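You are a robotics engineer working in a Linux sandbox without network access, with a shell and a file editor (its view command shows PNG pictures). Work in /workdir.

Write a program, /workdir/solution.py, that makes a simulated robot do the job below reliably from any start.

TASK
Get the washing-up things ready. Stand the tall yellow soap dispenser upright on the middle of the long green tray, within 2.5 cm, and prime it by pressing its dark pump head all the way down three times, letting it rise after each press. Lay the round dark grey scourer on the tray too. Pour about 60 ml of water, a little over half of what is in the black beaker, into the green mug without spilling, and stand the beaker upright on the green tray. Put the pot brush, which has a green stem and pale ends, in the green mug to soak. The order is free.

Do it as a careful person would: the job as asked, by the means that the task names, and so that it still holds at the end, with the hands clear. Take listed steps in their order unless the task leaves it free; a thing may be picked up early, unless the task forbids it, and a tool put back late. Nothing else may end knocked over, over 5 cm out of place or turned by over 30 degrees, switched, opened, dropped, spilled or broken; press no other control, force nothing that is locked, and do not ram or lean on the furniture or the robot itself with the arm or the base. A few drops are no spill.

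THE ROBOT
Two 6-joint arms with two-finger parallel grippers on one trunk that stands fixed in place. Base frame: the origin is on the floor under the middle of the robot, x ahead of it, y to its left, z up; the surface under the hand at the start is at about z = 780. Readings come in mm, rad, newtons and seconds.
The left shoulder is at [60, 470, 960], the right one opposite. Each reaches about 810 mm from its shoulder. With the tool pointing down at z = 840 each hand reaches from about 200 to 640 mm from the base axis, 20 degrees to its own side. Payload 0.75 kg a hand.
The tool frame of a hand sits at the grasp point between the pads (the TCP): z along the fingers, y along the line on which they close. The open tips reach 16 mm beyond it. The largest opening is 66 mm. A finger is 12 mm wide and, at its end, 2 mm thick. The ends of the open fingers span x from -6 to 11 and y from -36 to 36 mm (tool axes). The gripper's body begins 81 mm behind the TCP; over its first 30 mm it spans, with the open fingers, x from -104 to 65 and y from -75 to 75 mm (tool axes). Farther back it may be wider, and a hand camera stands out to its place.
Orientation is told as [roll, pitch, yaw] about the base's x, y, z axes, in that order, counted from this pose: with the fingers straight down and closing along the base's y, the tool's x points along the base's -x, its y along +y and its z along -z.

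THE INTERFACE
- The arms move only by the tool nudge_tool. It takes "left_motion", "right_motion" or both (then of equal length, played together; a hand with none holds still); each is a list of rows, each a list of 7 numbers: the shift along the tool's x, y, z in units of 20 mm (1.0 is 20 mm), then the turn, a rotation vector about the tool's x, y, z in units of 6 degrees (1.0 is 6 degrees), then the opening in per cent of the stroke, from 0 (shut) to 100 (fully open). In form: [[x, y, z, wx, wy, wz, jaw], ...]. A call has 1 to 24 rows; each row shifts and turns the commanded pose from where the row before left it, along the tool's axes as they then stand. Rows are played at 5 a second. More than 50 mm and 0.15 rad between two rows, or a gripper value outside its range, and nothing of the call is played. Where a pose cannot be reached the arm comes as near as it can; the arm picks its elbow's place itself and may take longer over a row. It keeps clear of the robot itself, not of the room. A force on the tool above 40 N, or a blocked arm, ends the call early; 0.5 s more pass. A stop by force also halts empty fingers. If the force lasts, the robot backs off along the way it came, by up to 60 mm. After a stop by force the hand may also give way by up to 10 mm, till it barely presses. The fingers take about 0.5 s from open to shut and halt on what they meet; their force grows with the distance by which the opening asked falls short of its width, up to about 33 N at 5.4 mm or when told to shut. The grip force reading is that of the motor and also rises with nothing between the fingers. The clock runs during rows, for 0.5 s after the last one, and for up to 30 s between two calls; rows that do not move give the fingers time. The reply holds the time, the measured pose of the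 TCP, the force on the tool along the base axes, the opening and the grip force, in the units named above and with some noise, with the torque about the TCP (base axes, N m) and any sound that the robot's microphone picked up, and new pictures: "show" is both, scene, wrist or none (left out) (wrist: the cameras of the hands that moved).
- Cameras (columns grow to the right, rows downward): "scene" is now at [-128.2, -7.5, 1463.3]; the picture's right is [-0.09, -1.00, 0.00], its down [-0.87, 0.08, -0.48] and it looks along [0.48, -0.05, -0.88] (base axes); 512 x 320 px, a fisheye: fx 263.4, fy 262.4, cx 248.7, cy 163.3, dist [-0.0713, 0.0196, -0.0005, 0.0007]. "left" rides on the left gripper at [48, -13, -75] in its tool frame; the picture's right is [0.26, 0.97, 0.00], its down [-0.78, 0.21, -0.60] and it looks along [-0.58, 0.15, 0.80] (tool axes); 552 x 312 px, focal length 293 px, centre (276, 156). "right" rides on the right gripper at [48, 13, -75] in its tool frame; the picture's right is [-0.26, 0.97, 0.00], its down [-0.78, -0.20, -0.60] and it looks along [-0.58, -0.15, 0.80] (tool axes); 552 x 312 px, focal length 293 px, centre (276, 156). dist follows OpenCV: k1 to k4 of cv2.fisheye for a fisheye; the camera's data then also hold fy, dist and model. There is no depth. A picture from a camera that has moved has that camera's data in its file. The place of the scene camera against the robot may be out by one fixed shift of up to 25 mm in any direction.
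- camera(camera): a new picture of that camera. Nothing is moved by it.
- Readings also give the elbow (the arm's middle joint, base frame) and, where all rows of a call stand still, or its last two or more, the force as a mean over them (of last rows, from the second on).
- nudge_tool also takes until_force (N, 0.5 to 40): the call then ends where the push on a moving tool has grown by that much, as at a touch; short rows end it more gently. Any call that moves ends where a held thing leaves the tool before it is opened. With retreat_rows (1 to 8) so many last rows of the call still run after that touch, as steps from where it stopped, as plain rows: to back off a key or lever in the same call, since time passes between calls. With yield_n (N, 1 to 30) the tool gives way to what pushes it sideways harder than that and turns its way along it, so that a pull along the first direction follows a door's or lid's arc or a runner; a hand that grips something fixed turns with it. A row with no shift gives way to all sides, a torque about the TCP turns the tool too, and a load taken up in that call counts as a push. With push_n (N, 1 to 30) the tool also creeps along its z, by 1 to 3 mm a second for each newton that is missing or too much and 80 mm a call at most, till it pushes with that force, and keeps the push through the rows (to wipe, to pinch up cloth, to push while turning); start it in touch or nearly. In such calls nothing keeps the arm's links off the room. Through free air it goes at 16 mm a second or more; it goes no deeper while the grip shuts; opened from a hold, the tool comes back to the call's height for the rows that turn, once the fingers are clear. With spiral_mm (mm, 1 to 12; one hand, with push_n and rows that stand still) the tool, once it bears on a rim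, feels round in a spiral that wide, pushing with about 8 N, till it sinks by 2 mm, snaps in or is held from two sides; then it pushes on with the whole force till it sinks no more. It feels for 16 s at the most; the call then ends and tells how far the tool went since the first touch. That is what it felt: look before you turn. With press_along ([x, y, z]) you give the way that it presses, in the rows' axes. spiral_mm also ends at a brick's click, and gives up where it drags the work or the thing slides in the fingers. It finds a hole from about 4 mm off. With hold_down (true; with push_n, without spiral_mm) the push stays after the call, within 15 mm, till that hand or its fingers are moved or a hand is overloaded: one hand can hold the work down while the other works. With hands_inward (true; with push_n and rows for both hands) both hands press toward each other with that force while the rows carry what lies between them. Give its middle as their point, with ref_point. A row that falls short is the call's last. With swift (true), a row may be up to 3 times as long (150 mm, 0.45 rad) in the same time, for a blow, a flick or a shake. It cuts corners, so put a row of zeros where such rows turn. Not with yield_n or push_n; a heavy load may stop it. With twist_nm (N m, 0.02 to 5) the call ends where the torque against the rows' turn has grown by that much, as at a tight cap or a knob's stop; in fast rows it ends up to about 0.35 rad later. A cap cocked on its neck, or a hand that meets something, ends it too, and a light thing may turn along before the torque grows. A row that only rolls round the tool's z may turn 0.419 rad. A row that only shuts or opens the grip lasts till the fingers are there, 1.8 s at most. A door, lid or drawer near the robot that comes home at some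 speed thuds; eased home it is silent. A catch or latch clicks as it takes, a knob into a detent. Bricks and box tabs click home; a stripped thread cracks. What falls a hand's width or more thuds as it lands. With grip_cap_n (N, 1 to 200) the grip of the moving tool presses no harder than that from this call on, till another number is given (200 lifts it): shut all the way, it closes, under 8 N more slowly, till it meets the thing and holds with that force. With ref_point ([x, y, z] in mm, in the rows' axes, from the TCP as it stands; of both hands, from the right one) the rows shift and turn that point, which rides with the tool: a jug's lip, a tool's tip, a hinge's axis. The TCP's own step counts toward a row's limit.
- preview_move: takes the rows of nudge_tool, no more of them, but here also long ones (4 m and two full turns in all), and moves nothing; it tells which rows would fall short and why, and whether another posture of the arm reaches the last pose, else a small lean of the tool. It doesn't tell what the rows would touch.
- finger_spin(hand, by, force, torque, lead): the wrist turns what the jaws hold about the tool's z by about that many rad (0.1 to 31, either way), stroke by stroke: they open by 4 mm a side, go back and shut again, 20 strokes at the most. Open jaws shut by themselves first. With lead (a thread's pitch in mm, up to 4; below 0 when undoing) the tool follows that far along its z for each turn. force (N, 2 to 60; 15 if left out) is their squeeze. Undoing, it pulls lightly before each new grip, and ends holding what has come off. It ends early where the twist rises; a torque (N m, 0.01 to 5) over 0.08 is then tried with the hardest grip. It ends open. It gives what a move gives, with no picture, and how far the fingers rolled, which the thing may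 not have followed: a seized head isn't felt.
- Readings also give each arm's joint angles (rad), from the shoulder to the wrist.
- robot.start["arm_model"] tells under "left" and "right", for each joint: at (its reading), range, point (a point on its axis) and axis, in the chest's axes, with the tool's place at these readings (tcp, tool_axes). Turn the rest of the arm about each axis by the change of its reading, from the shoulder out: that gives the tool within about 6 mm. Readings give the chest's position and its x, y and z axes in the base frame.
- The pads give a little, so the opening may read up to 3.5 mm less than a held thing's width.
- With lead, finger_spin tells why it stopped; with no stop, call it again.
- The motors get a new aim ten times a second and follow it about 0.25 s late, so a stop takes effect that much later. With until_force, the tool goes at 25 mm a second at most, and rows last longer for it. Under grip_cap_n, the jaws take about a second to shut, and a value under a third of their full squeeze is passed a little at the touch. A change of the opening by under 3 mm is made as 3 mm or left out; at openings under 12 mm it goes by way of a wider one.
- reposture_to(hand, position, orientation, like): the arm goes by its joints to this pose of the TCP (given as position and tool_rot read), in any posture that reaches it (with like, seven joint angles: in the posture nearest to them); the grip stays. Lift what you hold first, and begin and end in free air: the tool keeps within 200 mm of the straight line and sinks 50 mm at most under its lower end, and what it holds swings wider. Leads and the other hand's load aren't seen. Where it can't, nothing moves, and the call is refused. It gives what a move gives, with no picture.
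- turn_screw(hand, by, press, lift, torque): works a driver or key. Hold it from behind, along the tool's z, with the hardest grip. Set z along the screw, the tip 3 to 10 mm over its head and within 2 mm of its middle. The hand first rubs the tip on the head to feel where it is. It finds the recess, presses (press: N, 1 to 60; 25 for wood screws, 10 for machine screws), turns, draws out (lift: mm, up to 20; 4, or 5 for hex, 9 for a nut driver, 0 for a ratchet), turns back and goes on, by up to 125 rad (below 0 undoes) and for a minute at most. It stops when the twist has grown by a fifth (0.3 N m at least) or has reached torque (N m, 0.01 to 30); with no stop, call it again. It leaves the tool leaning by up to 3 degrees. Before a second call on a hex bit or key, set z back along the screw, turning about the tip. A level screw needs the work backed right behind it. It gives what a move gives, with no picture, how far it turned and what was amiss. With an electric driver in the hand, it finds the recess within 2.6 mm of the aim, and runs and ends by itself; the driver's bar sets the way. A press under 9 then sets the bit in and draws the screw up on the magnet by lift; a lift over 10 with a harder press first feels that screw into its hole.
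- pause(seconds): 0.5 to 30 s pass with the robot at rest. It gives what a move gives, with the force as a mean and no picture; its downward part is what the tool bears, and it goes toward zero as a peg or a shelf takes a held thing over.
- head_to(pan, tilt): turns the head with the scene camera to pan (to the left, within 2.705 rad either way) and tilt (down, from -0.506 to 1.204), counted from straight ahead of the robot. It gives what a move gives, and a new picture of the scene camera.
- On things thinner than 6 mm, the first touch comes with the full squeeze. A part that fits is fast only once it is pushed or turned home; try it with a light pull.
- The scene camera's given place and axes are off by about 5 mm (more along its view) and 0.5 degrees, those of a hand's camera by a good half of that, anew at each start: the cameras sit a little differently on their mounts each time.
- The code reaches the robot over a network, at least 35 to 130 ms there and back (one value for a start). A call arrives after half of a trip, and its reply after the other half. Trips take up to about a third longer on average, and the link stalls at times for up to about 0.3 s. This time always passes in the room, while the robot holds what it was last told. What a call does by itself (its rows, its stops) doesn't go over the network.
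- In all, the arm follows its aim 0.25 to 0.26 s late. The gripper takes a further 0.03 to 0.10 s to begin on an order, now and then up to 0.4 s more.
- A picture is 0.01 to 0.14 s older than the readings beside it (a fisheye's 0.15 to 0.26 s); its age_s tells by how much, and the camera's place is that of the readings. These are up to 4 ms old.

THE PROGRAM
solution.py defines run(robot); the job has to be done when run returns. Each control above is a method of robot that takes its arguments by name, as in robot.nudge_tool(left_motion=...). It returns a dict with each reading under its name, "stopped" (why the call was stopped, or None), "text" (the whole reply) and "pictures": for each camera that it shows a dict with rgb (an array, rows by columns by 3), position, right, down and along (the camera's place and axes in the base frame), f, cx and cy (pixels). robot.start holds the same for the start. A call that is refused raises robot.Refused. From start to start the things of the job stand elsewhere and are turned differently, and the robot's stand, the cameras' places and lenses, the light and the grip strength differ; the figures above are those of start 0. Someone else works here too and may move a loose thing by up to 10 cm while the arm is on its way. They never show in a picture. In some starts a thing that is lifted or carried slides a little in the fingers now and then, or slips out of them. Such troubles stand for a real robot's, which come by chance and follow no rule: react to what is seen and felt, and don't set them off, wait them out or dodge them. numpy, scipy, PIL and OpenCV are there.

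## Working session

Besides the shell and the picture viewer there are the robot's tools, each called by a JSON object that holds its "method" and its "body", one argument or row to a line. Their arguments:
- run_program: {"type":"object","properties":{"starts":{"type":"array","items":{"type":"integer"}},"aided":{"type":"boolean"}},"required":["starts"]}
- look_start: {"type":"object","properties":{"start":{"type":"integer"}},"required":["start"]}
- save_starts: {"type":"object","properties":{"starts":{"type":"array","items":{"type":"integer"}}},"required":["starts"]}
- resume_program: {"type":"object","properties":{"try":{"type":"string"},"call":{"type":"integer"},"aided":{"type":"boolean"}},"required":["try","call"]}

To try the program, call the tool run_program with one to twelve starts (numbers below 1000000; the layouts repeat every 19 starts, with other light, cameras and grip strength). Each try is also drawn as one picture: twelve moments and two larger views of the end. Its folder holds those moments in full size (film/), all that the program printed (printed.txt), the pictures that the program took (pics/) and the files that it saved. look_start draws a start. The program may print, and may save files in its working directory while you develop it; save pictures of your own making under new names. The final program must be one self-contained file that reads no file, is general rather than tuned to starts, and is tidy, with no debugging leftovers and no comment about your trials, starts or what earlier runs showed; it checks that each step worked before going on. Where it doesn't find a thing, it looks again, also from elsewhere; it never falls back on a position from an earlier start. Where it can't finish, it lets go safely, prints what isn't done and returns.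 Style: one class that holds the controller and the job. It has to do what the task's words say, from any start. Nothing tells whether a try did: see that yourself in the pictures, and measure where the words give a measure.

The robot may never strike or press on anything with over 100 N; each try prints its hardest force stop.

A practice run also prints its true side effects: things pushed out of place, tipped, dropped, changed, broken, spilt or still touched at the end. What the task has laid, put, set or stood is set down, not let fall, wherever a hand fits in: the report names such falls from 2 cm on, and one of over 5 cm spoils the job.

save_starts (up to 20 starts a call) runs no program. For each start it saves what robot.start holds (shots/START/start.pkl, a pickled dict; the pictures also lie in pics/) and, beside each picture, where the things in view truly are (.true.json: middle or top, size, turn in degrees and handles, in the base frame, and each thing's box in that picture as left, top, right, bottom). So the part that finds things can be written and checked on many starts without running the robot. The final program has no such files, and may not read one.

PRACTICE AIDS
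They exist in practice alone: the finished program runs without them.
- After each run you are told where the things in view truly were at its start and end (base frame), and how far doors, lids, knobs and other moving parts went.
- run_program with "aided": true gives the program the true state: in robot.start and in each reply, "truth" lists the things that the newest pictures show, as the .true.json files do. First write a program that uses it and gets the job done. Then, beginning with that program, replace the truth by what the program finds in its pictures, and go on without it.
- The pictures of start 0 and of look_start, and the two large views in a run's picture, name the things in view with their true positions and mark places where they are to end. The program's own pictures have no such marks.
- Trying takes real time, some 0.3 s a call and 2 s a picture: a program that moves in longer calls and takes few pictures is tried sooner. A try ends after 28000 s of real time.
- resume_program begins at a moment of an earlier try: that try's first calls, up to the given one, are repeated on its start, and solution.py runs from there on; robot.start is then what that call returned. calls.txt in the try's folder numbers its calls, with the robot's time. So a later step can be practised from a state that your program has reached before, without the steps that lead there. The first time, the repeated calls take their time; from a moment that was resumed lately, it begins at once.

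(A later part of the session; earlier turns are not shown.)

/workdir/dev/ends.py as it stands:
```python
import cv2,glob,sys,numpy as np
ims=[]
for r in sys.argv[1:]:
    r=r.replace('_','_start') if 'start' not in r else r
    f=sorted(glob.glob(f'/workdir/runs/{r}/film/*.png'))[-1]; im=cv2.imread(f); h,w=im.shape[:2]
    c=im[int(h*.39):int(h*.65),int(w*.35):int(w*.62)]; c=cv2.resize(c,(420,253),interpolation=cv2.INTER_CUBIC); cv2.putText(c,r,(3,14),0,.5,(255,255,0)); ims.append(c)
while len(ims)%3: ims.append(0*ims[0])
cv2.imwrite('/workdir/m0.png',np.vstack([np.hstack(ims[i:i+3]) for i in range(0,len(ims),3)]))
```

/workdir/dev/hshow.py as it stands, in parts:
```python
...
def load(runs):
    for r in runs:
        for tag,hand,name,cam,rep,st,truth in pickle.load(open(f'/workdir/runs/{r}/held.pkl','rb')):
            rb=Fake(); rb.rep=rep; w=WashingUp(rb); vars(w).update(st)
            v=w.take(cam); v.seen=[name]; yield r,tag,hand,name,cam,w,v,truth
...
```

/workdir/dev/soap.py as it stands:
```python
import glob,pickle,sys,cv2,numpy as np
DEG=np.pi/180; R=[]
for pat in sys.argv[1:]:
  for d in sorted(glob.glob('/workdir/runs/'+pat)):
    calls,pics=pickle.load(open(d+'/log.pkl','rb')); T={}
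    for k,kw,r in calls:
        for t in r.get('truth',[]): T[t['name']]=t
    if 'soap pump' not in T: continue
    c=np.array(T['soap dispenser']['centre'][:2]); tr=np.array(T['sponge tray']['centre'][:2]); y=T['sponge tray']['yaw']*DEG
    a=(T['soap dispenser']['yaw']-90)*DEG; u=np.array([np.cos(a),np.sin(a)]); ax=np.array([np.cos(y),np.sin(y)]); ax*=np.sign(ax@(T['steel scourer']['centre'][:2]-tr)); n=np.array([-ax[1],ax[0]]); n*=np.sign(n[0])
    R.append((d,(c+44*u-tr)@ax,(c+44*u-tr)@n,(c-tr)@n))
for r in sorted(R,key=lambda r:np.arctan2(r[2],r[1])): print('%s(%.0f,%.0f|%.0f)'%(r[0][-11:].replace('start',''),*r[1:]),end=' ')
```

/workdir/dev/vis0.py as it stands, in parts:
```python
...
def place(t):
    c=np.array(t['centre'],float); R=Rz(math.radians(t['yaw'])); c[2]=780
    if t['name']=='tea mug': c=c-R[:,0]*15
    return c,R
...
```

{"method": "run_program", "body": {
  "starts": [100,101,102,103,104,105,106,107,108,109],
  "aided": true
}}

```text
start 100: the program ran to its end; ended at 340 s after 222 calls; force stops 0; side effects: none; picture: runs/069_start100/film.png
truly, at the start (base frame, mm): soap dispenser middle [403.0, 175.0, 887.0], turned 6.0 degrees; sponge tray middle [554.0, -5.0, 788.0], turned 95.0 degrees; soap pump middle [405.0, 158.0, 1024.0], slid to -0.0 (shut 0.0, open 14.0); steel scourer middle [486.0, -334.0, 793.0], turned -69.0 degrees; beaker middle [414.0, 62.0, 823.0], turned -56.0 degrees; tea mug middle [292.0, -113.0, 828.0], turned -59.0 degrees; pot brush middle [391.0, -152.0, 839.0], turned -151.0 degrees; water jug middle [350.0, 410.0, 845.0], turned -90.0 degrees; rice measure middle [540.0, 470.0, 815.0], turned -90.0 degrees
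truly, at the end (base frame, mm): soap dispenser middle [546.0, -9.0, 891.0], turned 15.0 degrees; sponge tray middle [555.0, -4.0, 788.0], turned 95.0 degrees; soap pump middle [550.0, -26.0, 1028.0], slid to -0.0 (shut 0.0, open 14.0); steel scourer middle [562.0, -75.0, 797.0], turned -61.0 degrees; beaker middle [551.0, 68.0, 827.0], turned -23.0 degrees; tea mug middle [292.0, -113.0, 828.0], turned -59.0 degrees; pot brush middle [282.0, -100.0, 843.0], turned -120.0 degrees; water jug middle [350.0, 410.0, 845.0], turned -90.0 degrees; rice measure middle [540.0, 470.0, 815.0], turned -90.0 degrees
truly, parts that move: soap pump slides from 0 (shut) to 14 (open) mm: -0 at the start, -0 to 14 on the way, -0 at the end; rice cooker cook key slides from 0 (shut) to 2 (open) mm: -0 at the start, -0 to -0 on the way, -0 at the end; rice cooker lid turns from 0 (shut) to 100 (open) degrees: -0 at the start, -0 to -0 on the way, -0 at the end; table stove knob turns from 0 (shut) to 150 (open) degrees: 0 at the start, 0 to 0 on the way, 0 at the end; cartridge lock lever slides from 0 (shut) to 28 (open) mm: 27.7 at the start, 27.7 to 27.7 on the way, 27.7 at the end; cartridge cover turns from 0 (shut) to 115 (open) degrees: -0 at the start, -0 to -0 on the way, -0 at the end
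All is done.
scoR disL beaL beaker 111.9ml mug 60.1ml bruR calls 222 t 339 cpu 31

start 101: the program ran to its end; ended at 337 s after 217 calls; force stops 0; side effects: none; picture: runs/069_start101/film.png
truly, at the start (base frame, mm): soap dispenser middle [538.0, 203.0, 887.0], turned 102.0 degrees; sponge tray middle [604.0, -16.0, 788.0], turned -122.0 degrees; soap pump middle [555.0, 207.0, 1024.0], slid to -0.0 (shut 0.0, open 14.0); steel scourer middle [515.0, -206.0, 793.0], turned -158.0 degrees; beaker middle [305.0, 133.0, 823.0], turned -55.0 degrees; tea mug middle [415.0, 42.0, 828.0], turned -74.0 degrees; pot brush middle [403.0, -257.0, 839.0], turned 153.0 degrees
truly, at the end (base frame, mm): soap dispenser middle [600.0, -20.0, 891.0], turned 113.0 degrees; sponge tray middle [604.0, -16.0, 788.0], turned -122.0 degrees; soap pump middle [616.0, -13.0, 1028.0], slid to -0.0 (shut 0.0, open 14.0); steel scourer middle [562.0, -77.0, 797.0], turned -175.0 degrees; beaker middle [645.0, 48.0, 827.0], turned -77.0 degrees; tea mug middle [415.0, 42.0, 828.0], turned -74.0 degrees; pot brush middle [413.0, 57.0, 843.0], turned -159.0 degrees; water jug middle [400.0, 460.0, 845.0], turned -90.0 degrees
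truly, parts that move: soap pump slides from 0 (shut) to 14 (open) mm: -0 at the start, -0 to 14 on the way, -0 at the end; cartridge lock lever slides from 0 (shut) to 28 (open) mm: 27.7 at the start, 27.7 to 27.7 on the way, 27.7 at the end; table stove knob turns from 0 (shut) to 150 (open) degrees: 0 at the start, 0 to 0 on the way, 0 at the end; cartridge cover turns from 0 (shut) to 115 (open) degrees: -0 at the start, -0 to -0 on the way, -0 at the end; rice cooker cook key slides from 0 (shut) to 2 (open) mm: -0 at the start, -0 to -0 on the way, -0 at the end; rice cooker lid turns from 0 (shut) to 100 (open) degrees: -0 at the start, -0 to -0 on the way, -0 at the end; sesame mill crank turns from 0 (shut) to 360 (open) degrees: -0 at the start, -0 to -0 on the way, -0 at the end
All is done.
beaL beaker 111.6ml mug 56.4ml bruR scoR disL calls 217 t 336 cpu 30

start 102: the program ran to its end; ended at 412 s after 270 calls; force stops 0; side effects: none; picture: runs/069_start102/film.png
truly, at the start (base frame, mm): soap dispenser middle [364.0, 129.0, 887.0], turned 9.0 degrees; sponge tray middle [588.0, -122.0, 788.0], turned -80.0 degrees; soap pump middle [367.0, 112.0, 1024.0], slid to -0.0 (shut 0.0, open 14.0); steel scourer middle [391.0, -460.0, 793.0], turned -166.0 degrees; beaker middle [358.0, -63.0, 823.0], turned -65.0 degrees; tea mug middle [315.0, -167.0, 828.0], turned 166.0 degrees; pot brush middle [321.0, -351.0, 839.0], turned -102.0 degrees; water jug middle [350.0, 309.0, 845.0], turned -90.0 degrees
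truly, at the end (base frame, mm): soap dispenser middle [589.0, -126.0, 891.0], turned -19.0 degrees; sponge tray middle [589.0, -121.0, 788.0], turned -80.0 degrees; soap pump middle [584.0, -143.0, 1028.0], slid to -0.0 (shut 0.0, open 14.0); steel scourer middle [600.0, -189.0, 797.0], turned -104.0 degrees; beaker middle [577.0, -44.0, 827.0], turned -31.0 degrees; tea mug middle [315.0, -167.0, 828.0], turned 166.0 degrees; pot brush middle [332.0, -171.0, 843.0], turned -132.0 degrees; water jug middle [350.0, 309.0, 845.0], turned -90.0 degrees
truly, parts that move: soap pump slides from 0 (shut) to 14 (open) mm: -0 at the start, -0 to 14 on the way, -0 at the end; table stove knob turns from 0 (shut) to 150 (open) degrees: 0 at the start, 0 to 0 on the way, 0 at the end; cartridge lock lever slides from 0 (shut) to 28 (open) mm: 27.7 at the start, 27.7 to 27.7 on the way, 27.7 at the end; cartridge cover turns from 0 (shut) to 115 (open) degrees: -0 at the start, -0 to -0 on the way, -0 at the end; rice cooker lid turns from 0 (shut) to 100 (open) degrees: -0 at the start, -0 to -0 on the way, -0 at the end; sesame mill crank turns from 0 (shut) to 360 (open) degrees: -0 at the start, -0 to -0 on the way, -0 at the end
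All is done.
scoR beaR beaker 112.1ml mug 58.1ml bruR disL disR calls 270 t 412 cpu 38

start 103: the program ran to its end; ended at 394 s after 248 calls; force stops 0; side effects: none; picture: runs/069_start103/film.png
truly, at the start (base frame, mm): soap dispenser middle [418.0, 378.0, 887.0], turned -47.0 degrees; sponge tray middle [628.0, 132.0, 788.0], turned -86.0 degrees; soap pump middle [405.0, 366.0, 1024.0], slid to -0.0 (shut 0.0, open 14.0); steel scourer middle [487.0, -113.0, 793.0], turned -65.0 degrees; beaker middle [385.0, 280.0, 823.0], turned 114.0 degrees; tea mug middle [381.0, 84.0, 828.0], turned -94.0 degrees; pot brush middle [426.0, -223.0, 839.0], turned -56.0 degrees; floor fan vanes middle [12.0, -686.0, 990.0], turned to 0.0 degrees (shut 0.0, open 180.0); small pot middle [400.0, -700.0, 818.0], turned -90.0 degrees
truly, at the end (base frame, mm): soap dispenser middle [631.0, 135.0, 891.0], turned -180.0 degrees; sponge tray middle [630.0, 131.0, 788.0], turned -86.0 degrees; soap pump middle [631.0, 152.0, 1028.0], slid to -0.0 (shut 0.0, open 14.0); steel scourer middle [633.0, 55.0, 797.0], turned -48.0 degrees; beaker middle [627.0, 211.0, 827.0], turned 143.0 degrees; tea mug middle [381.0, 85.0, 828.0], turned -95.0 degrees; pot brush middle [381.0, 102.0, 843.0], turned 36.0 degrees; water jug middle [400.0, 560.0, 845.0], turned -90.0 degrees; floor fan vanes middle [12.0, -686.0, 990.0], turned to 0.0 degrees (shut 0.0, open 180.0); small pot middle [400.0, -700.0, 818.0], turned -90.0 degrees
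truly, parts that move: soap pump slides from 0 (shut) to 14 (open) mm: -0 at the start, -0 to 14 on the way, -0 at the end; floor fan vanes turns from 0 (shut) to 180 (open) degrees: 0 at the start, 0 to 0 on the way, 0 at the end; cartridge lock lever slides from 0 (shut) to 28 (open) mm: 27.7 at the start, 27.7 to 27.7 on the way, 27.7 at the end; table stove knob turns from 0 (shut) to 150 (open) degrees: 0 at the start, 0 to 0 on the way, 0 at the end; cartridge cover turns from 0 (shut) to 115 (open) degrees: -0 at the start, -0 to -0 on the way, -0 at the end; rice cooker cook key slides from 0 (shut) to 2 (open) mm: -0 at the start, -0 to -0 on the way, -0 at the end; rice cooker lid turns from 0 (shut) to 100 (open) degrees: -0 at the start, -0 to -0 on the way, -0 at the end
Trying again: the beaker has slid in the fingers.
All is done.
beaL beaker 113.1ml slid:bea@29:31 slid:bea@30:25 scoL beaL beaker 112.6ml mug 58.9ml bruR disL slid:dis@186:11 regrip:dis@193:12 calls 248 t 394 cpu 36

start 104: the program ran to its end; ended at 327 s after 221 calls; force stops 1, the hardest at 40 N; side effects: none; picture: runs/069_start104/film.png
truly, at the start (base frame, mm): soap dispenser middle [450.0, 287.0, 887.0], turned -157.0 degrees; sponge tray middle [600.0, 66.0, 788.0], turned 105.0 degrees; soap pump middle [443.0, 303.0, 1024.0], slid to -0.0 (shut 0.0, open 14.0); steel scourer middle [379.0, -231.0, 793.0], turned -148.0 degrees; beaker middle [412.0, 132.0, 823.0], turned 15.0 degrees; tea mug middle [299.0, 84.0, 828.0], turned 81.0 degrees; pot brush middle [352.0, -43.0, 839.0], turned 71.0 degrees; small pot middle [350.0, -750.0, 818.0], turned -90.0 degrees
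truly, at the end (base frame, mm): soap dispenser middle [594.0, 64.0, 891.0], turned 179.0 degrees; sponge tray middle [600.0, 66.0, 788.0], turned 105.0 degrees; soap pump middle [595.0, 81.0, 1028.0], slid to -0.0 (shut 0.0, open 14.0); steel scourer middle [616.0, -2.0, 797.0], turned 179.0 degrees; beaker middle [572.0, 140.0, 827.0], turned 51.0 degrees; tea mug middle [299.0, 83.0, 828.0], turned 81.0 degrees; pot brush middle [298.0, 64.0, 843.0], turned 79.0 degrees; water jug middle [350.0, 510.0, 845.0], turned -90.0 degrees
truly, parts that move: soap pump slides from 0 (shut) to 14 (open) mm: -0 at the start, -0 to 14 on the way, -0 at the end; table stove knob turns from 0 (shut) to 150 (open) degrees: 0 at the start, 0 to 0 on the way, 0 at the end; cartridge lock lever slides from 0 (shut) to 28 (open) mm: 27.7 at the start, 27.7 to 27.7 on the way, 27.7 at the end; cartridge cover turns from 0 (shut) to 115 (open) degrees: -0 at the start, -0 to -0 on the way, -0 at the end; sesame mill crank turns from 0 (shut) to 360 (open) degrees: -0 at the start, -0 to -0 on the way, -0 at the end; rice cooker cook key slides from 0 (shut) to 2 (open) mm: -0 at the start, -0 to -0 on the way, -0 at the end; rice cooker lid turns from 0 (shut) to 100 (open) degrees: -0 at the start, -0 to -0 on the way, -0 at the end
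All is done.
scoR disL beaL beaker 112.7ml mug 59.8ml bruR stop@153:stopped in r calls 221 t 326 cpu 32

start 105: the program ran to its end; ended at 352 s after 230 calls; force stops 0; side effects: none; picture: runs/069_start105/film.png
truly, at the start (base frame, mm): soap dispenser middle [497.0, 68.0, 887.0], turned -95.0 degrees; sponge tray middle [605.0, -39.0, 788.0], turned 99.0 degrees; soap pump middle [480.0, 70.0, 1024.0], slid to -0.0 (shut 0.0, open 14.0); steel scourer middle [478.0, -216.0, 793.0], turned 74.0 degrees; beaker middle [324.0, 103.0, 823.0], turned -50.0 degrees; tea mug middle [409.0, -58.0, 828.0], turned -11.0 degrees; pot brush middle [291.0, -201.0, 839.0], turned 134.0 degrees
truly, at the end (base frame, mm): soap dispenser middle [607.0, -40.0, 891.0], turned -144.0 degrees; sponge tray middle [605.0, -39.0, 788.0], turned 99.0 degrees; soap pump middle [597.0, -26.0, 1028.0], slid to -0.0 (shut 0.0, open 14.0); steel scourer middle [612.0, -108.0, 797.0], turned 63.0 degrees; beaker middle [593.0, 36.0, 827.0], turned -10.0 degrees; tea mug middle [409.0, -58.0, 828.0], turned -11.0 degrees; pot brush middle [393.0, -54.0, 843.0], turned 51.0 degrees; water jug middle [350.0, 410.0, 845.0], turned -90.0 degrees
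truly, parts that move: soap pump slides from 0 (shut) to 14 (open) mm: -0 at the start, -0 to 14 on the way, -0 at the end; table stove knob turns from 0 (shut) to 150 (open) degrees: 0 at the start, 0 to 0 on the way, 0 at the end; cartridge lock lever slides from 0 (shut) to 28 (open) mm: 27.7 at the start, 27.7 to 27.7 on the way, 27.7 at the end; cartridge cover turns from 0 (shut) to 115 (open) degrees: -0 at the start, -0 to -0 on the way, -0 at the end; rice cooker cook key slides from 0 (shut) to 2 (open) mm: -0 at the start, -0 to -0 on the way, -0 at the end; sesame mill crank turns from 0 (shut) to 360 (open) degrees: -0 at the start, -0 to -0 on the way, -0 at the end; rice cooker lid turns from 0 (shut) to 100 (open) degrees: -0 at the start, -0 to -0 on the way, -0 at the end
All is done.
scoR disL beaL beaker 110.5ml mug 59.7ml bruR calls 230 t 352 cpu 30

start 106: the program ran to its end; ended at 353 s after 227 calls; force stops 0; side effects: none; picture: runs/069_start106/film.png
truly, at the start (base frame, mm): soap dispenser middle [573.0, 164.0, 887.0], turned -92.0 degrees; sponge tray middle [623.0, -52.0, 788.0], turned 83.0 degrees; soap pump middle [556.0, 164.0, 1024.0], slid to -0.0 (shut 0.0, open 14.0); steel scourer middle [467.0, -350.0, 793.0], turned 74.0 degrees; beaker middle [392.0, 73.0, 823.0], turned -120.0 degrees; tea mug middle [363.0, -190.0, 828.0], turned -124.0 degrees; pot brush middle [372.0, -386.0, 839.0], turned 174.0 degrees; water jug middle [400.0, 409.0, 845.0], turned -90.0 degrees
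truly, at the end (base frame, mm): soap dispenser middle [625.0, -49.0, 891.0], turned -153.0 degrees; sponge tray middle [624.0, -52.0, 788.0], turned 83.0 degrees; soap pump middle [617.0, -34.0, 1028.0], slid to -0.0 (shut 0.0, open 14.0); steel scourer middle [612.0, -129.0, 797.0], turned 113.0 degrees; beaker middle [632.0, 25.0, 827.0], turned -114.0 degrees; tea mug middle [363.0, -190.0, 828.0], turned -124.0 degrees; pot brush middle [371.0, -176.0, 843.0], turned -136.0 degrees; water jug middle [400.0, 409.0, 845.0], turned -90.0 degrees
truly, parts that move: soap pump slides from 0 (shut) to 14 (open) mm: -0 at the start, -0 to 14 on the way, -0 at the end; table stove knob turns from 0 (shut) to 150 (open) degrees: 0 at the start, 0 to 0 on the way, 0 at the end; cartridge lock lever slides from 0 (shut) to 28 (open) mm: 27.7 at the start, 27.7 to 27.7 on the way, 27.7 at the end; cartridge cover turns from 0 (shut) to 115 (open) degrees: -0 at the start, -0 to -0 on the way, -0 at the end; rice cooker lid turns from 0 (shut) to 100 (open) degrees: -0 at the start, -0 to -0 on the way, -0 at the end; rice cooker cook key slides from 0 (shut) to 2 (open) mm: -0 at the start, -0 to -0 on the way, -0 at the end; sesame mill crank turns from 0 (shut) to 360 (open) degrees: -0 at the start, -0 to -0 on the way, -0 at the end
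All is done.
beaR beaker 111.3ml mug 60.3ml bruR regrip:bru@84:22 slid:bru@85:10 scoR disL calls 227 t 352 cpu 31

start 107: the program ran to its end; ended at 335 s after 228 calls; force stops 0; side effects: none; picture: runs/069_start107/film.png
truly, at the start (base frame, mm): soap dispenser middle [434.0, 283.0, 887.0], turned 130.0 degrees; sponge tray middle [639.0, 58.0, 788.0], turned -82.0 degrees; soap pump middle [447.0, 294.0, 1024.0], slid to -0.0 (shut 0.0, open 14.0); steel scourer middle [508.0, -302.0, 793.0], turned -176.0 degrees; beaker middle [448.0, 190.0, 823.0], turned -97.0 degrees; tea mug middle [399.0, -39.0, 828.0], turned -136.0 degrees; pot brush middle [325.0, -240.0, 839.0], turned -60.0 degrees
truly, at the end (base frame, mm): soap dispenser middle [626.0, 49.0, 891.0], turned 157.0 degrees; sponge tray middle [638.0, 57.0, 788.0], turned -82.0 degrees; soap pump middle [633.0, 65.0, 1028.0], slid to -0.0 (shut 0.0, open 14.0); steel scourer middle [647.0, -15.0, 797.0], turned 166.0 degrees; beaker middle [626.0, 129.0, 827.0], turned -68.0 degrees; tea mug middle [399.0, -39.0, 828.0], turned -136.0 degrees; pot brush middle [408.0, -25.0, 843.0], turned -104.0 degrees; water jug middle [400.0, 460.0, 845.0], turned -90.0 degrees
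truly, parts that move: soap pump slides from 0 (shut) to 14 (open) mm: -0 at the start, -0 to 14 on the way, -0 at the end; table stove knob turns from 0 (shut) to 150 (open) degrees: 0 at the start, 0 to 0 on the way, 0 at the end; cartridge lock lever slides from 0 (shut) to 28 (open) mm: 27.7 at the start, 27.7 to 27.7 on the way, 27.7 at the end; cartridge cover turns from 0 (shut) to 115 (open) degrees: -0 at the start, -0 to -0 on the way, -0 at the end; rice cooker cook key slides from 0 (shut) to 2 (open) mm: -0 at the start, -0 to -0 on the way, -0 at the end; rice cooker lid turns from 0 (shut) to 100 (open) degrees: -0 at the start, -0 to -0 on the way, -0 at the end
All is done.
scoR disL beaL beaker 111.6ml mug 59.6ml bruR calls 228 t 335 cpu 30

start 108: the program ran to its end; ended at 332 s after 222 calls; force stops 0; side effects: none; picture: runs/069_start108/film.png
truly, at the start (base frame, mm): soap dispenser middle [518.0, 232.0, 887.0], turned -137.0 degrees; sponge tray middle [581.0, 19.0, 788.0], turned -104.0 degrees; soap pump middle [506.0, 245.0, 1024.0], slid to -0.0 (shut 0.0, open 14.0); steel scourer middle [355.0, -93.0, 793.0], turned -85.0 degrees; beaker middle [395.0, 254.0, 823.0], turned -168.0 degrees; tea mug middle [390.0, 34.0, 828.0], turned 103.0 degrees; pot brush middle [387.0, -260.0, 839.0], turned 106.0 degrees; small pot middle [350.0, -750.0, 818.0], turned -90.0 degrees
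truly, at the end (base frame, mm): soap dispenser middle [573.0, 20.0, 891.0], turned -163.0 degrees; sponge tray middle [582.0, 20.0, 788.0], turned -104.0 degrees; soap pump middle [568.0, 37.0, 1028.0], slid to -0.0 (shut 0.0, open 14.0); steel scourer middle [559.0, -50.0, 797.0], turned -85.0 degrees; beaker middle [603.0, 89.0, 827.0], turned -156.0 degrees; tea mug middle [389.0, 34.0, 828.0], turned 103.0 degrees; pot brush middle [391.0, 17.0, 843.0], turned 77.0 degrees; water jug middle [350.0, 510.0, 845.0], turned -90.0 degrees
truly, parts that move: soap pump slides from 0 (shut) to 14 (open) mm: -0 at the start, -0 to 14 on the way, -0 at the end; table stove knob turns from 0 (shut) to 150 (open) degrees: 0 at the start, 0 to 0 on the way, 0 at the end; cartridge lock lever slides from 0 (shut) to 28 (open) mm: 27.7 at the start, 27.7 to 27.7 on the way, 27.7 at the end; cartridge cover turns from 0 (shut) to 115 (open) degrees: -0 at the start, -0 to -0 on the way, -0 at the end; sesame mill crank turns from 0 (shut) to 360 (open) degrees: -0 at the start, -0 to -0 on the way, -0 at the end; rice cooker lid turns from 0 (shut) to 100 (open) degrees: -0 at the start, -0 to -0 on the way, -0 at the end; rice cooker cook key slides from 0 (shut) to 2 (open) mm: -0 at the start, -0 to -0 on the way, -0 at the end
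All is done.
scoR disL beaL beaker 111.2ml mug 57.8ml bruR calls 222 t 332 cpu 31

start 109: the program ran to its end; ended at 356 s after 228 calls; force stops 0; side effects: none; picture: runs/069_start109/film.png
truly, at the start (base frame, mm): soap dispenser middle [445.0, 168.0, 887.0], turned 162.0 degrees; sponge tray middle [594.0, -17.0, 788.0], turned -69.0 degrees; soap pump middle [450.0, 184.0, 1024.0], slid to -0.0 (shut 0.0, open 14.0); steel scourer middle [477.0, -363.0, 793.0], turned 121.0 degrees; beaker middle [377.0, 61.0, 823.0], turned -41.0 degrees; tea mug middle [406.0, -93.0, 828.0], turned -71.0 degrees; pot brush middle [295.0, -188.0, 839.0], turned 66.0 degrees; water jug middle [400.0, 410.0, 845.0], turned -90.0 degrees
truly, at the end (base frame, mm): soap dispenser middle [589.0, -20.0, 891.0], turned 168.0 degrees; sponge tray middle [593.0, -17.0, 788.0], turned -70.0 degrees; soap pump middle [593.0, -3.0, 1028.0], slid to -0.0 (shut 0.0, open 14.0); steel scourer middle [621.0, -84.0, 797.0], turned 108.0 degrees; beaker middle [562.0, 51.0, 827.0], turned 16.0 degrees; tea mug middle [406.0, -93.0, 828.0], turned -71.0 degrees; pot brush middle [398.0, -80.0, 843.0], turned 50.0 degrees; water jug middle [400.0, 410.0, 845.0], turned -90.0 degrees
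truly, parts that move: soap pump slides from 0 (shut) to 14 (open) mm: -0 at the start, -0 to 14 on the way, -0 at the end; table stove knob turns from 0 (shut) to 150 (open) degrees: 0 at the start, 0 to 0 on the way, 0 at the end; cartridge lock lever slides from 0 (shut) to 28 (open) mm: 27.7 at the start, 27.7 to 27.7 on the way, 27.7 at the end; cartridge cover turns from 0 (shut) to 115 (open) degrees: -0 at the start, -0 to -0 on the way, -0 at the end; rice cooker cook key slides from 0 (shut) to 2 (open) mm: -0 at the start, -0 to -0 on the way, -0 at the end; rice cooker lid turns from 0 (shut) to 100 (open) degrees: -0 at the start, -0 to -0 on the way, -0 at the end
Trying again: the scourer is no longer where it was.
All is done.
scoR moved:sco@19:71 beaR beaker 112.9ml mug 58.5ml bruR scoR disL calls 228 t 356 cpu 35
```

```bash
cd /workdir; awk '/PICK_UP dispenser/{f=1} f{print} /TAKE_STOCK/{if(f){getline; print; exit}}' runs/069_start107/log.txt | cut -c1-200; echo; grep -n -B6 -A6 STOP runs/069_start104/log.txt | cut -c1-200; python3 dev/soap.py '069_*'
```

```text
 55 PICK_UP dispenser left cost 0.2 dip 15
 56  glide l 2 at [431. 346. 995.] miss [-0.   1.7 -1.4] q [  -9.   15.  114.   69.   87. -128.] w 65.9
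 57 look scene tra 0.96/0.9 dis 0.87/1.0 mug 0.88/1.0 bea 0.67/1.0 bru 0.74/1.0 sco 0.81/1.0  | tra[-4.3 -2.3]
 58 look left   | tra[-4.3 -2.1]
 59  glide l 3 at [431. 315. 987.] miss [-0.8 -1.1 -1.8] q [  -5.   16.  115.   73.   83. -129.] w 65.9
 60  glide l 1 at [431. 314. 988.] miss [-1.1 -1.7 -0.6] q [  -5.   16.  115.   74.   84. -129.] w 65.9
 61 look left dis 0.56/0.2  | tra[-4.3 -2. ]
 62  glide l 3 at [434. 282. 979.] miss [ 0.1  0.4 -0.2] q [   1.   17.  115.   77.   80. -129.] w 65.9
 63  jaw l 0 24.6
 64  glide l 3 at [ 433.  282. 1009.] miss [-1.4  0.3 -5. ] q [   1.   14.  113.   76.   81. -123.] w 24.6
 65 look scene tra 0.94/0.9 mug 0.88/1.0 bea 0.62/1.0 bru 0.76/1.0 sco 0.87/1.0  | tra[-4.4 -1.8] dis[1.  2.3] sco[-4.  -2.5]
 66   grip dispenser ['scene'] centre err [ 2.5  2.  -0.5] -> [ 2.5  2.  -0.5] true tilt 0 est 0
 66 PUT_DOWN left
 69  glide l 3 at [ 634.   54. 1036.] miss [ 0.3  0.9 -4.5] q [ 29.  43.  58.  75.  34. -83.] w 21.8
 69 CONFIRM left
 70 look scene tra 0.92/0.8 mug 0.87/1.0 bea 0.72/1.0 bru 0.75/1.0 sco 0.76/1.0  | tra[-4.8 -1.7] dis[4. 3.] sco[-3.9 -2.2]
 71  glide r 1 at [481. -40. 962.] miss [-1.9  0.5 -1.6] q [48. 41. 48. -5. 72.  4.] w 65.9
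 72 look right tra 0.94/0.6 sco 0.93/0.6  | tra[-4.8 -2.1] dis[5.3 2.9] sco[-3.6 -1.7]
 73  glide r 1 at [ 290. -466. 1180.] miss [-0.1  3.7  0.4] q [  2. -20.  87.  -4. 111.  -0.] w 65.9
 74 look scene tra 0.92/0.8 mug 0.88/1.0 bea 0.71/1.0 bru 0.75/1.0 sco 0.79/1.0  | tra[-5.  -1.9] dis[4.9 2.5] sco[-3.8 -1.6]
 75   grip dispenser ['scene', 'right'] centre err [6.5 2.6 1.6] -> [6.5 2.6 1.6] true tilt 2 est 1
 76   TRUE dispenser in hand [-6.5 -2.  -2.1] tilt 1.7 w 21.8 z 11.5
 76  glide l 3 at [ 632.   53. 1011.] miss [-0.3  0.1 -0.1] q [ 29.  44.  61.  82.  33. -92.] w 21.8
 76 LOWER left
 83   TRUE scourer loose [-2. -3.  0.] tilt 0.0 w None z 4.0
 86  sink [3.3, 4.0, 5.0, 4.7, 4.1, 2.7, 1.3, -0.0, 0.1] drift [ -0.3  -0.7 -25.4] z 6.5 F [-4.1, 1.2, -0.5]
 86 LET_GO left
 87  jaw l 68.6 65.9
 88  glide l 6 at [ 601.  107. 1009.] miss [ 0.5 -0.1  6.8] q [  25.   33.   81.   96.   37. -109.] w 65.9
 90  glide l 2 at [ 286.  469. 1181.] miss [-3.6 -0.7  1. ] q [  1. -19.  86.  -3. 115.   1.] w 65.9
 90 TAKE_STOCK
 91 look scene tra 0.95/0.7 dis 0.82/1.0 mug 0.88/1.0 bea 0.70/1.0 bru 0.74/1.0 sco 0.76/0.8  | tra[-5.2 -1.5] sco[-3.8 -1.5]

139-148 look scene dis 0.90/0.5 mug 0.84/1.0 bea 0.77/1.0  | tra[-3.7 -1.6] bru[0.2 1.4] sco[2.8 3.5]
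140-149   grip brush ['scene'] centre err [ 0.3  2.1 -1.2] -> [ 0.3  2.1 -1.2] true tilt 1 est 0
141-149 PUT_DOWN right
142-151  glide r 2 at [ 292.   80. 1013.] miss [-1.4  0.1 -0.6] q [ 65.  34.  51.   6.  70. -12.] w 11.7
143-151 CONFIRM right
144-152 look scene mug 0.80/0.8  | tra[-3.7 -1.6] bru[1.  1.7] sco[2.8 3.6]
145:153   STOP stopped in row 15 (right hand): the force on the tool passed its limit at 40 N (the readings are from after the stop); the commanded pose is now the measured one []
146-154  glide l 1 at [ 234.  211. 1029.] miss [10.1  6.9  1.5] q [ 52. -15. 112.   7.  73. -14.] w 65.9
147-155 look left mug 0.82/0.9  | tra[-3.7 -1.6] bru[0.7 1.2] sco[2.8 3.5]
148-156  glide l 1 at [ 290.  471. 1179.] miss [ 0.4  0.6 -1.4] q [ -2. -20.  87.   3. 113.   2.] w 65.9
149-157 look scene mug 0.79/0.8  | tra[-3.7 -1.6] bru[1.6 1.3] sco[2.9 3.6]
150-158   grip brush ['scene', 'left'] centre err [1.1 2.4 0.8] -> [1.1 2.4 0.8] true tilt 2 est 1
151-159  glide r 1 at [ 299.   74. 1005.] miss [ 5.6 -5.7 -5.7] q [ 64.  35.  52.   6.  70. -14.] w 11.7
69_105(-38,-18|2) 69_106(-40,-24|1) 69_108(-36,-31|-9) 69_102(43,-22|-1) 69_100(48,-2|-9) 69_101(-31,24|-1) 69_109(-36,19|-5) 69_107(-31,10|-13) 69_104(-42,6|-6) 69_103(-48,4|1) 
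```

```bash
cd /workdir; python3 dev/ends.py 069_100 069_103 069_107 069_109
```

```text
(no output)
```

View /workdir/m0.png

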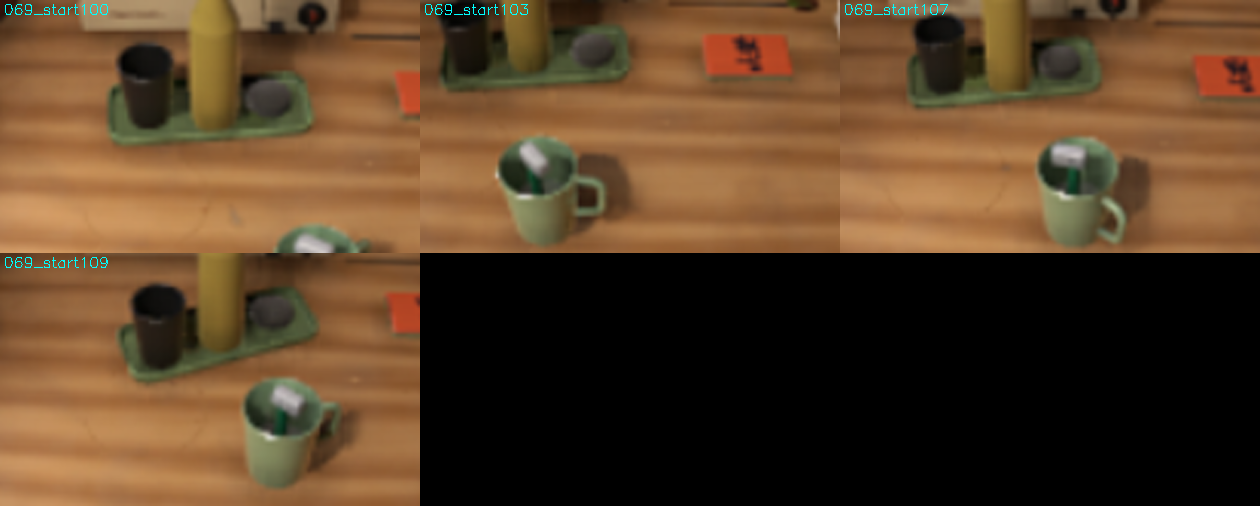

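```bash
cd /workdir; cat src/p6_plan.py
```

```text
    # Planning

    def layout(self):
        """The stance of each thing that stands somewhere known."""
        return {name: self.stance(name) for name in self.standing()}

    def held_by(self, hand):
        return next((name for name, thing in self.things.items() if thing.hand == hand), None)

    def clutter_gap(self, points):
        """How far points are from whatever else the pictures have shown on the table."""
        if self.room is None:
            relief = np.maximum(self.relief, self.glass).reshape(len(RELIEF_GRID[X]), -1, 1)
            self.room = ndimage.distance_transform_edt(np.arange(1, 40) * RELIEF_STEP >= relief) * RELIEF_STEP
        cells = (points - [RELIEF_GRID[X][0], RELIEF_GRID[Y][0], TABLE]) / RELIEF_STEP
        inside = np.clip(cells, 0, np.subtract(self.room.shape, 1))
        nearest = tuple(np.moveaxis(inside.round().astype(int), -1, 0))
        return self.room[nearest] + RELIEF_STEP * np.linalg.norm(cells - inside, axis=-1)

    def crowding(self, centres, reaches, layout):
        """The cost of balls (..., count, 3) that come near the things of a layout."""
        cost = np.zeros(centres.shape[:-2])
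        for name, stance in layout.items():
            x, y, z = np.moveaxis(transform(np.linalg.inv(stance), centres), -1, 0)
            gaps = [np.hypot(np.maximum(np.hypot(x - middle, y) - radius, 0), z - np.clip(z, bottom, top))
                    for middle, radius, bottom, top in COLUMNS[name]]
            if name == "tray":
                gaps = [np.hypot(beyond_rim(stance, centres), np.maximum(z - HEIGHT[name], 0)) + 5]
            cost += nearness((np.min(gaps, 0) - reaches).min(-1)) * (0.4 if name == "tray" else 1)
        return cost

    def risk(self, hand, joints, layout, slack=0.0, load=False):
        """The cost of postures by how near the arm, and with load what it holds, comes to anything."""
        centres, radii = self.balls(hand, joints, load)
        reaches = radii * np.where(np.arange(len(radii)) < len(HAND_BALLS) + 9, 1.4, 1) + 4 + slack
        floor = centres[..., Z] - self.table_top() - 1.25 * radii - slack
        clutter = (self.clutter_gap(centres) - reaches).min(-1)
        others, other_radii = (part[::3] for part in self.balls(OTHER[hand], self.joints(OTHER[hand])))
        apart = np.linalg.norm(centres[..., ::3, None, :] - others, axis=-1) - other_radii - radii[::3, None] - 90
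        body = np.minimum(np.linalg.norm(np.maximum(centres[..., [X, Z]] - PLATFORM, 0), axis=-1),
                          np.linalg.norm(centres[..., :2] - MAST[:2], axis=-1) - MAST[2]) - radii - 4
        return (self.crowding(centres, reaches, layout) + excess(-floor.min(-1), 0, 3) + excess(-clutter, -5, 12)
                + nearness(apart.min((-2, -1))) + nearness(body.min(-1)))

    def rate(self, hand, poses, layout):
        """Rate options that are each a run of tool poses (hold, option, step); failures bring in some chance."""
        joints = self.solve(hand, poses)
        possible = ~np.isnan(joints).any((2, 3))
        runs, cost = joints[possible], np.full(possible.shape, np.inf)
        if len(runs):
            jumps = excess(np.abs(np.diff(runs, axis=1)).max(-1), 0.6, 0.3).sum(1)
            cost[possible] = (self.risk(hand, runs, layout) + strain(runs)).max(1) + jumps
        cost += 0.5 * self.failures[self.task] * self.random.random(cost.shape)
        return SimpleNamespace(cost=cost, joints=np.nan_to_num(joints), poses=poses)

    def stops_at(self, hand, name, holds, point, layout, azimuths=None):
        """Ways to have a thing stand at a point in the hand: lifted, standing, and with the hand drawn back."""
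        azimuths = bearing(hand, point) + AZIMUTHS if azimuths is None else azimuths
        poses = shift(point) @ turn(Z, azimuths) @ holds[:, None]
        in_mug = name in BRUSHES and np.linalg.norm(point - place_of(layout["mug"])) < 25
        runs = np.stack([shift(0, 0, HEIGHT["mug"] + 35 if in_mug else GRASPS[name].hover) @ poses, poses,
                         poses @ shift(0, 0, -STAND_OFF)], 2)
        stops = self.rate(hand, runs, {other: layout[other] for other in layout
                                       if other != name and not (in_mug and other == "mug")})
        stops.cost += 0.3 * (1 - np.cos(azimuths - bearing(hand, point)))
        if name == self.held_by(hand) == "dispenser":
            stops.cost += dripping(layout["tray"], poses @ self.things[name].grip)
        return stops

    def stops_to_pour(self, hand, holds, layout):
        """Ways to wait beside the mug, low if there is room, and to tip the beaker forward or to one side."""
        mug, others = place_of(layout["mug"]), {name: layout[name] for name in layout if name != "beaker"}
        azimuths, sides, heights = (grid.ravel() for grid in np.meshgrid(
            bearing(hand, mug) + AZIMUTHS, POUR_SIDES, [CARRY_HEIGHT, HEIGHT["mug"]]))
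        headings = (azimuths + sides)[:, None]
        beakers = np.concatenate([beside(mug, headings, np.column_stack([heights, 0 * heights + HEIGHT["mug"]])),
                                  pouring(mug, headings, np.array([38, 57, 76]) * DEG, POUR_GAP)], 1)
        stops = self.rate(hand, beakers @ turn(Z, -sides)[:, None] @ holds[:, None, None], others)
        stops.cost += (self.crowding(transform(beakers[:, 0], np.array([[0, 0, 20], [0, 0, 70]])), 36, others)
                       + (sides / (60 * DEG)) ** 2 + 1.5 * (heights > CARRY_HEIGHT)
                       + excess(-stops.joints[:, :, 2:, 2].min(2), -55 * DEG, 10 * DEG))
        stops.headings, stops.sides = azimuths + sides, sides
        return stops

    def choose(self, chain, joints=None, pairing=0):
        """The best first of some stops that follow each other with one hold: (cost, hold, option)."""
        def change(before, after):
            return 0.4 * (before[..., 3] - after[..., 3]) ** 2

        cost = chain[-1].cost
        for stops, later in zip(chain[-2::-1], chain[::-1]):
            onward = change(stops.joints[:, :, None, 0], later.joints[:, None, :, 0]) + pairing + cost[:, None]
            cost = stops.cost + onward.min(2)
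        if joints is not None:
            cost = cost + change(joints, chain[0].joints[:, :, 0])
        return cost.min(), *np.unravel_index(cost.argmin(), cost.shape)

    def plan_move(self, name, goal, layout, pour, hands=HANDS):
        """The best hand and grasp to bring a thing to a goal, by way of the mug if it is to be poured."""
        righting = name == "fallen brush" and self.rests_on("mug", goal)
        holds, stance, plans = RIGHTING if righting else holds_on(name), layout[name], []
        azimuths = yaw_of(stance) + np.pi * np.arange(2 - righting) if name in BRUSHES else None
        for hand in hands:
            chain = [self.stops_at(hand, name, LYING @ holds if righting else holds, place_of(stance), layout, azimuths),
                     self.stops_at(hand, name, holds, goal, layout)]
            ends, pairing = chain[1].poses[0, None, :, 1] @ np.linalg.inv(chain[0].poses[0, :, None, 1]) @ stance, 0
            if name == "dispenser":
                chain[0].cost += excess(np.linalg.norm((place_of(stance) - SHOULDER[hand])[:2]), LIFTING_REACH, 35)
                pairing = dripping(layout["tray"], ends)
            if pour and np.isfinite(self.choose(chain)[0]):
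                chain.insert(1, self.stops_to_pour(hand, holds, layout))
            cost, hold, option = self.choose(chain, pairing=pairing)
            plans.append(SimpleNamespace(cost=cost, name=name, hand=hand, pour=pour, righting=righting,
                                         grasp=chain[0].poses[hold, option, 1], ready=chain[0].joints[hold, option, 2],
                                         origin=place_of(stance), end=ends[option, chain[-1].cost[hold].argmin()]))
        return min(plans, key=lambda plan: plan.cost)

    def plan_press(self, layout, hands=HANDS):
        """The best hand and pose to set shut fingertips on the pump head."""
        stance, plans = layout["dispenser"], []
        head = transform(stance, np.array([[3, 0, HEIGHT["dispenser"]]]))[0]
        dips = np.arange(15, 61, 9)[:, None] * DEG
        for hand in hands:
            azimuths = bearing(hand, head) + AZIMUTHS
            poses = aimed(head, azimuths, dips) @ shift(-TIP)
            stops = self.rate(hand, shift(0, 0, [35, -30]) @ poses[:, :, None],
                              {name: layout[name] for name in layout if name != "dispenser"})
            over_nozzle = np.maximum(-np.cos(azimuths - yaw_of(stance)), 0)
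            stops.cost += excess(-dips, -40 * DEG, 20 * DEG) * (1 + over_nozzle)
            cost, dip, option = self.choose([stops])
            plans.append(SimpleNamespace(cost=cost, hand=hand, ready=stops.joints[dip, option, 0], origin=place_of(stance),
                                         touch=poses[dip, option]))
        return min(plans, key=lambda plan: plan.cost)

    def has_room(self, name, layout, spots, radius):
        """Whether the table is bare within a radius of each spot."""
        others = {other: layout[other] for other in layout if other not in (name, "tray")}
        return ((self.crowding(spots[:, None] + [0, 0, 10], radius - 10, others) < 0.4)
                & (self.clutter_gap(spots) > radius) & (beyond_rim(layout["tray"], spots) > radius))

    def free_spots(self, name, layout):
        """Points on the table where a thing can stand with room around it."""
        spots = np.array([(x, y, self.table_top()) for x in range(300, 561, 50) for y in range(-300, 301, 50)])
        roomy = self.has_room(name, layout, spots, 60)
        if not roomy.any():
            raise Setback(f"there is no room for the {name}")
        return spots[roomy]

    def viewpoint(self, hand, point, distance):
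        """The best posture from which the hand's camera sees a point between the fingertips: (cost, joints)."""
        eye = EYE * [1, SIDE[hand], 1]
        ray = unit([0, 0, TIP[Z]] - eye)
        stretch, drop, swing = (grid.ravel() for grid in np.meshgrid(
            [1, 1.2, 1.45, 1.75], np.arange(-8, 33, 8) * DEG, np.arange(-45, 46, 15) * DEG))
        poses = (aimed(point, bearing(hand, point) + swing, VIEW_DIP - drop + np.arctan2(-ray[X], ray[Z]))
                 @ shift(-eye - distance * stretch[:, None] * ray))
        layout = self.layout()
        stops = self.rate(hand, poses[None, :, None], layout)
        sight = point + np.linspace(0.1, 1, 14)[:, None] * (transform(poses, eye[None]) - point)
        hiding = {name: stance for name, stance in layout.items()
                  if name != "tray" and np.linalg.norm((place_of(stance) - point)[:2]) > 30}
        centres, radii = self.balls(OTHER[hand], self.joints(OTHER[hand]), load=True)
        past_arm = (np.linalg.norm(sight[:, :, None] - centres, axis=-1) - radii).min((1, 2))
        stops.cost += (np.minimum(self.crowding(sight, 15, hiding), 5) + np.minimum(excess(-past_arm, -45, 15), 9)
                       + 2 * (stretch - 1) + (drop / (13 * DEG)) ** 2 + (swing / (50 * DEG)) ** 2)
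        cost, _, option = self.choose([stops], self.joints(hand))
        return cost, stops.joints[0, option, 0]

    def route(self, hand, goal):
        """The safest short joint path to a goal, by a net of waypoints; what is held stays low and upright."""
        ends, name = np.array([self.joints(hand), goal]), self.held_by(hand)
        first, last = self.pose_at(hand, ends)
        shares = np.r_[np.zeros(11), np.ones(11), self.random.uniform(0.1, 0.9, 40 if name else 24)]
        offsets = np.column_stack([self.random.normal(0, 55, (len(shares), 2)), self.random.uniform(0, 240, len(shares))])
        offsets[:4] = offsets[11:15] = np.outer([35, 75, 125, 190], [0, 0, 1])
        poses = shift(place_of(first) + shares[:, None] * place_of(last - first) + offsets)
        if name:
            poses[np.r_[4:7, 15:18, 38:62], Z, 3] = self.table_top() + CARRY_HEIGHT + self.hold_of(hand)[Z, 3]
        swing = to_vector(last @ np.linalg.inv(first))[3:]
        poses[:, :3, :3] = Rotation.from_rotvec(shares[:, None] * swing).as_matrix() @ first[:3, :3]
        nodes = np.vstack([ends, self.rest_joints(hand), self.solve(hand, poses)])
        nodes = nodes[~np.isnan(nodes).any(1)]
        starts, stops = np.triu_indices(len(nodes), 1)
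        places = place_of(forward(hand, nodes))
        lengths = np.maximum(np.linalg.norm(places[stops] - places[starts], axis=1),
                             150 * np.abs(nodes[stops] - nodes[starts]).max(1))
        counts = (lengths / 28).astype(int) + 1
        edge = np.repeat(np.arange(len(counts)), counts)
        along = (np.arange(len(edge)) - np.repeat(np.cumsum(counts) - counts, counts) + 0.5) / counts[edge]
        samples = nodes[starts[edge]] + along[:, None] * (nodes[stops] - nodes[starts])[edge]
        cost = 0.3 + self.risk(hand, samples, self.layout(), slack=10, load=True) + 0.3 * strain(samples)
        if name:
            stances = self.pose_at(hand, samples) @ self.things[name].grip
            cost += 0.8 * np.clip((stances[:, Z, 3] - self.table_top() - GRASPS[name].hover) / 30, 0, 1)
            if name != "brush":
                cost += excess(np.arccos(np.minimum(stances[:, Z, Z], 1)), 3 * DEG, 4 * DEG)
        net = np.zeros((len(nodes), len(nodes)))
        net[starts, stops] = net[stops, starts] = 0.1 + np.bincount(edge, cost) * lengths / counts / 100
        if name == "dispenser":
            heavy = excess(np.linalg.norm((places - SHOULDER[hand])[:, :2], axis=1), LIFTING_REACH, 130)
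            net += np.maximum(nodes[:, None, 1] - nodes[:, 1], 0) / DEG * np.maximum(heavy[:, None], heavy)
        onward = csgraph.dijkstra(net.T, indices=1, return_predecessors=True)[1]
        order = [0]
        while order[-1] != 1:
            order.append(onward[order[-1]])
        return nodes[order[1:]]

    def goal_of(self, name, layout, side):
        """Where a thing's foot belongs; side (+1, -1) tells at which end of the tray the beaker stands."""
        if name in BRUSHES:
            return place_of(layout["mug"]) + [0, 0, FLOOR]
        along = layout["tray"][:3, X] * np.sign(layout["tray"][Y, X])
        return place_of(layout["tray"]) + [0, 0, FLOOR] + along * side * TRAY_END * {"beaker": 1, "scourer": -1}.get(name, 0)

    def plan_order(self, todo, layout, side, known):
        """The cost of moving all these things in the best order, and the plan for the first of them."""
        if todo and todo not in known:
            ways = []
            for name in sorted(todo):
                if name not in BRUSHES or not self.must_pour() or "beaker" not in todo:
                    goal = self.goal_of(name, layout, side)
                    plan = self.plan_move(name, goal, layout, name == "beaker" and self.must_pour())
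                    later = self.plan_order(todo - {name}, {**layout, name: shift(goal)}, side, known)[0]
                    cost = min(plan.cost, RELAY_COST[name == "scourer"] + 2)
                    ways.append((cost * (1 + 0.01 * len(todo)) + later, plan))
            known[todo] = min(ways, key=lambda way: way[0])
        return known.get(todo, (0, None))

    def plan_relay(self, name, goal, layout, pour):
        """The best spot on the table from which a thing can go on to a goal in a second move: (cost, plan, spot)."""
        spots, ways = self.free_spots(name, layout), []
        for spot in spots[np.argsort(np.linalg.norm(spots[:, :2] - [430, 0], axis=1))[:14]]:
            for early in {pour, False}:
                first = self.plan_move(name, spot, layout, early)
                second = self.plan_move(name, goal, {**layout, name: first.end}, pour and not early)
                ways.append((first.cost + second.cost + RELAY_COST[name == "scourer"] + second.pour, first, spot))
        return min(ways, key=lambda way: way[0])
```

```bash
cd /workdir; cat dev/soap.py; cat > dev/place.py <<'EOF'
"""final true places relative to the tray (away from robot, along) and the estimate's error: place.py GLOB"""
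import sys,glob,pickle,numpy as np
np.set_printoptions(precision=1,suppress=True,linewidth=200)
R=[]
for d in sorted(sum([glob.glob('/workdir/runs/'+g) for g in sys.argv[1:]],[])):
    try: calls,pics=pickle.load(open(d+'/log.pkl','rb'))
    except Exception: continue
    T={}
    for k,kw,rep in calls:
        for t in rep.get('truth',[]): T[t['name']]=t
    if 'sponge tray' not in T: continue
    t=T['sponge tray']; y=np.radians(t['yaw']); al=np.array([np.cos(y),np.sin(y)]); al*=np.sign(al[1]); ac=np.array([al[1],-al[0]])
    o=[]
    for n in('soap dispenser','beaker','steel scourer'):
        v=np.array(T[n]['centre'][:2])-t['centre'][:2]; o+=[v@ac,v@al]
    if max(abs(o[0]),abs(o[2]),abs(o[4]))<30: R.append(o)
    print(d.split('/')[-1][1:].replace('_start','_'),*np.round(o).astype(int),end=' | ')
R=np.array(R); R[:,3]=abs(R[:,3]); R[:,5]=abs(R[:,5]); print('\nmean',R.mean(0),'sd',R.std(0),'min',R.min(0),'max',R.max(0))
EOF
python3 dev/place.py '066_*' '067_*' '068_*' '069_*'
```

```text
import glob,pickle,sys,cv2,numpy as np
DEG=np.pi/180; R=[]
for pat in sys.argv[1:]:
  for d in sorted(glob.glob('/workdir/runs/'+pat)):
    calls,pics=pickle.load(open(d+'/log.pkl','rb')); T={}
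    for k,kw,r in calls:
        for t in r.get('truth',[]): T[t['name']]=t
    if 'soap pump' not in T: continue
    c=np.array(T['soap dispenser']['centre'][:2]); tr=np.array(T['sponge tray']['centre'][:2]); y=T['sponge tray']['yaw']*DEG
    a=(T['soap dispenser']['yaw']-90)*DEG; u=np.array([np.cos(a),np.sin(a)]); ax=np.array([np.cos(y),np.sin(y)]); ax*=np.sign(ax@(T['steel scourer']['centre'][:2]-tr)); n=np.array([-ax[1],ax[0]]); n*=np.sign(n[0])
    R.append((d,(c+44*u-tr)@ax,(c+44*u-tr)@n,(c-tr)@n))
for r in sorted(R,key=lambda r:np.arctan2(r[2],r[1])): print('%s(%.0f,%.0f|%.0f)'%(r[0][-11:].replace('start',''),*r[1:]),end=' ')
66_43 -4 0 6 75 -1 -69 | 66_44 -4 -3 1 82 -3 -76 | 66_45 0 0 4 84 4 -74 | 66_46 -2 -2 -1 75 0 -75 | 66_47 -6 -6 -6 77 -1 -69 | 66_48 -8 -2 -1 77 -3 -71 | 66_49 -7 -5 4 75 -5 -73 | 66_50 -5 0 0 73 -2 -73 | 66_51 -8 -3 1 74 1 -69 | 66_52 -4 -1 4 75 0 -74 | 67_53 -2 -1 -4 77 4 -74 | 67_54 5 3 -3 84 -1 -67 | 67_55 -5 -4 -2 77 -2 -67 | 67_56 -4 2 -1 79 3 -73 | 67_57 -4 -3 2 71 -7 -74 | 67_58 -5 -3 0 75 1 -72 | 67_59 -6 0 -5 73 0 -73 | 67_60 -1 1 3 78 -4 -70 | 67_61 -9 -7 -175 -4 -1 80 | 67_62 -5 -2 -2 72 0 -73 | 67_63 -2 -6 -3 76 -1 -74 | 67_64 -3 6 1 79 -1 -66 | 68_78 0 -3 -2 73 -1 -69 | 68_80 -2 -6 0 76 0 -72 | 68_84 -1 -7 -6 72 -2 -73 | 68_86 -2 -3 0 75 -5 -72 | 68_87 -1 -4 4 80 -4 -70 | 68_88 7 1 5 74 -6 -69 | 68_91 -2 -5 -5 79 -2 -70 | 68_94 -3 0 -2 76 2 -72 | 69_100 -9 -4 2 72 1 -71 | 69_101 -1 -6 1 76 -3 -74 | 69_102 -1 -5 2 78 -1 -69 | 69_103 1 4 3 80 -2 -76 | 69_104 -6 0 -8 79 -2 -70 | 69_105 2 -1 0 76 -4 -69 | 69_106 1 3 -1 77 -3 -78 | 69_107 -13 -6 -2 73 -1 -73 | 69_108 -9 -2 4 72 -5 -73 | 69_109 -5 -1 -6 75 3 -73 | 
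mean [-3.2 -1.9 -0.4 76.2 -1.4 71.8] sd [3.8 3.  3.4 3.2 2.6 2.6] min [-13.   -6.9  -7.9  70.6  -7.3  65.7] max [ 7.2  5.6  5.5 84.5  4.2 77.9]
```

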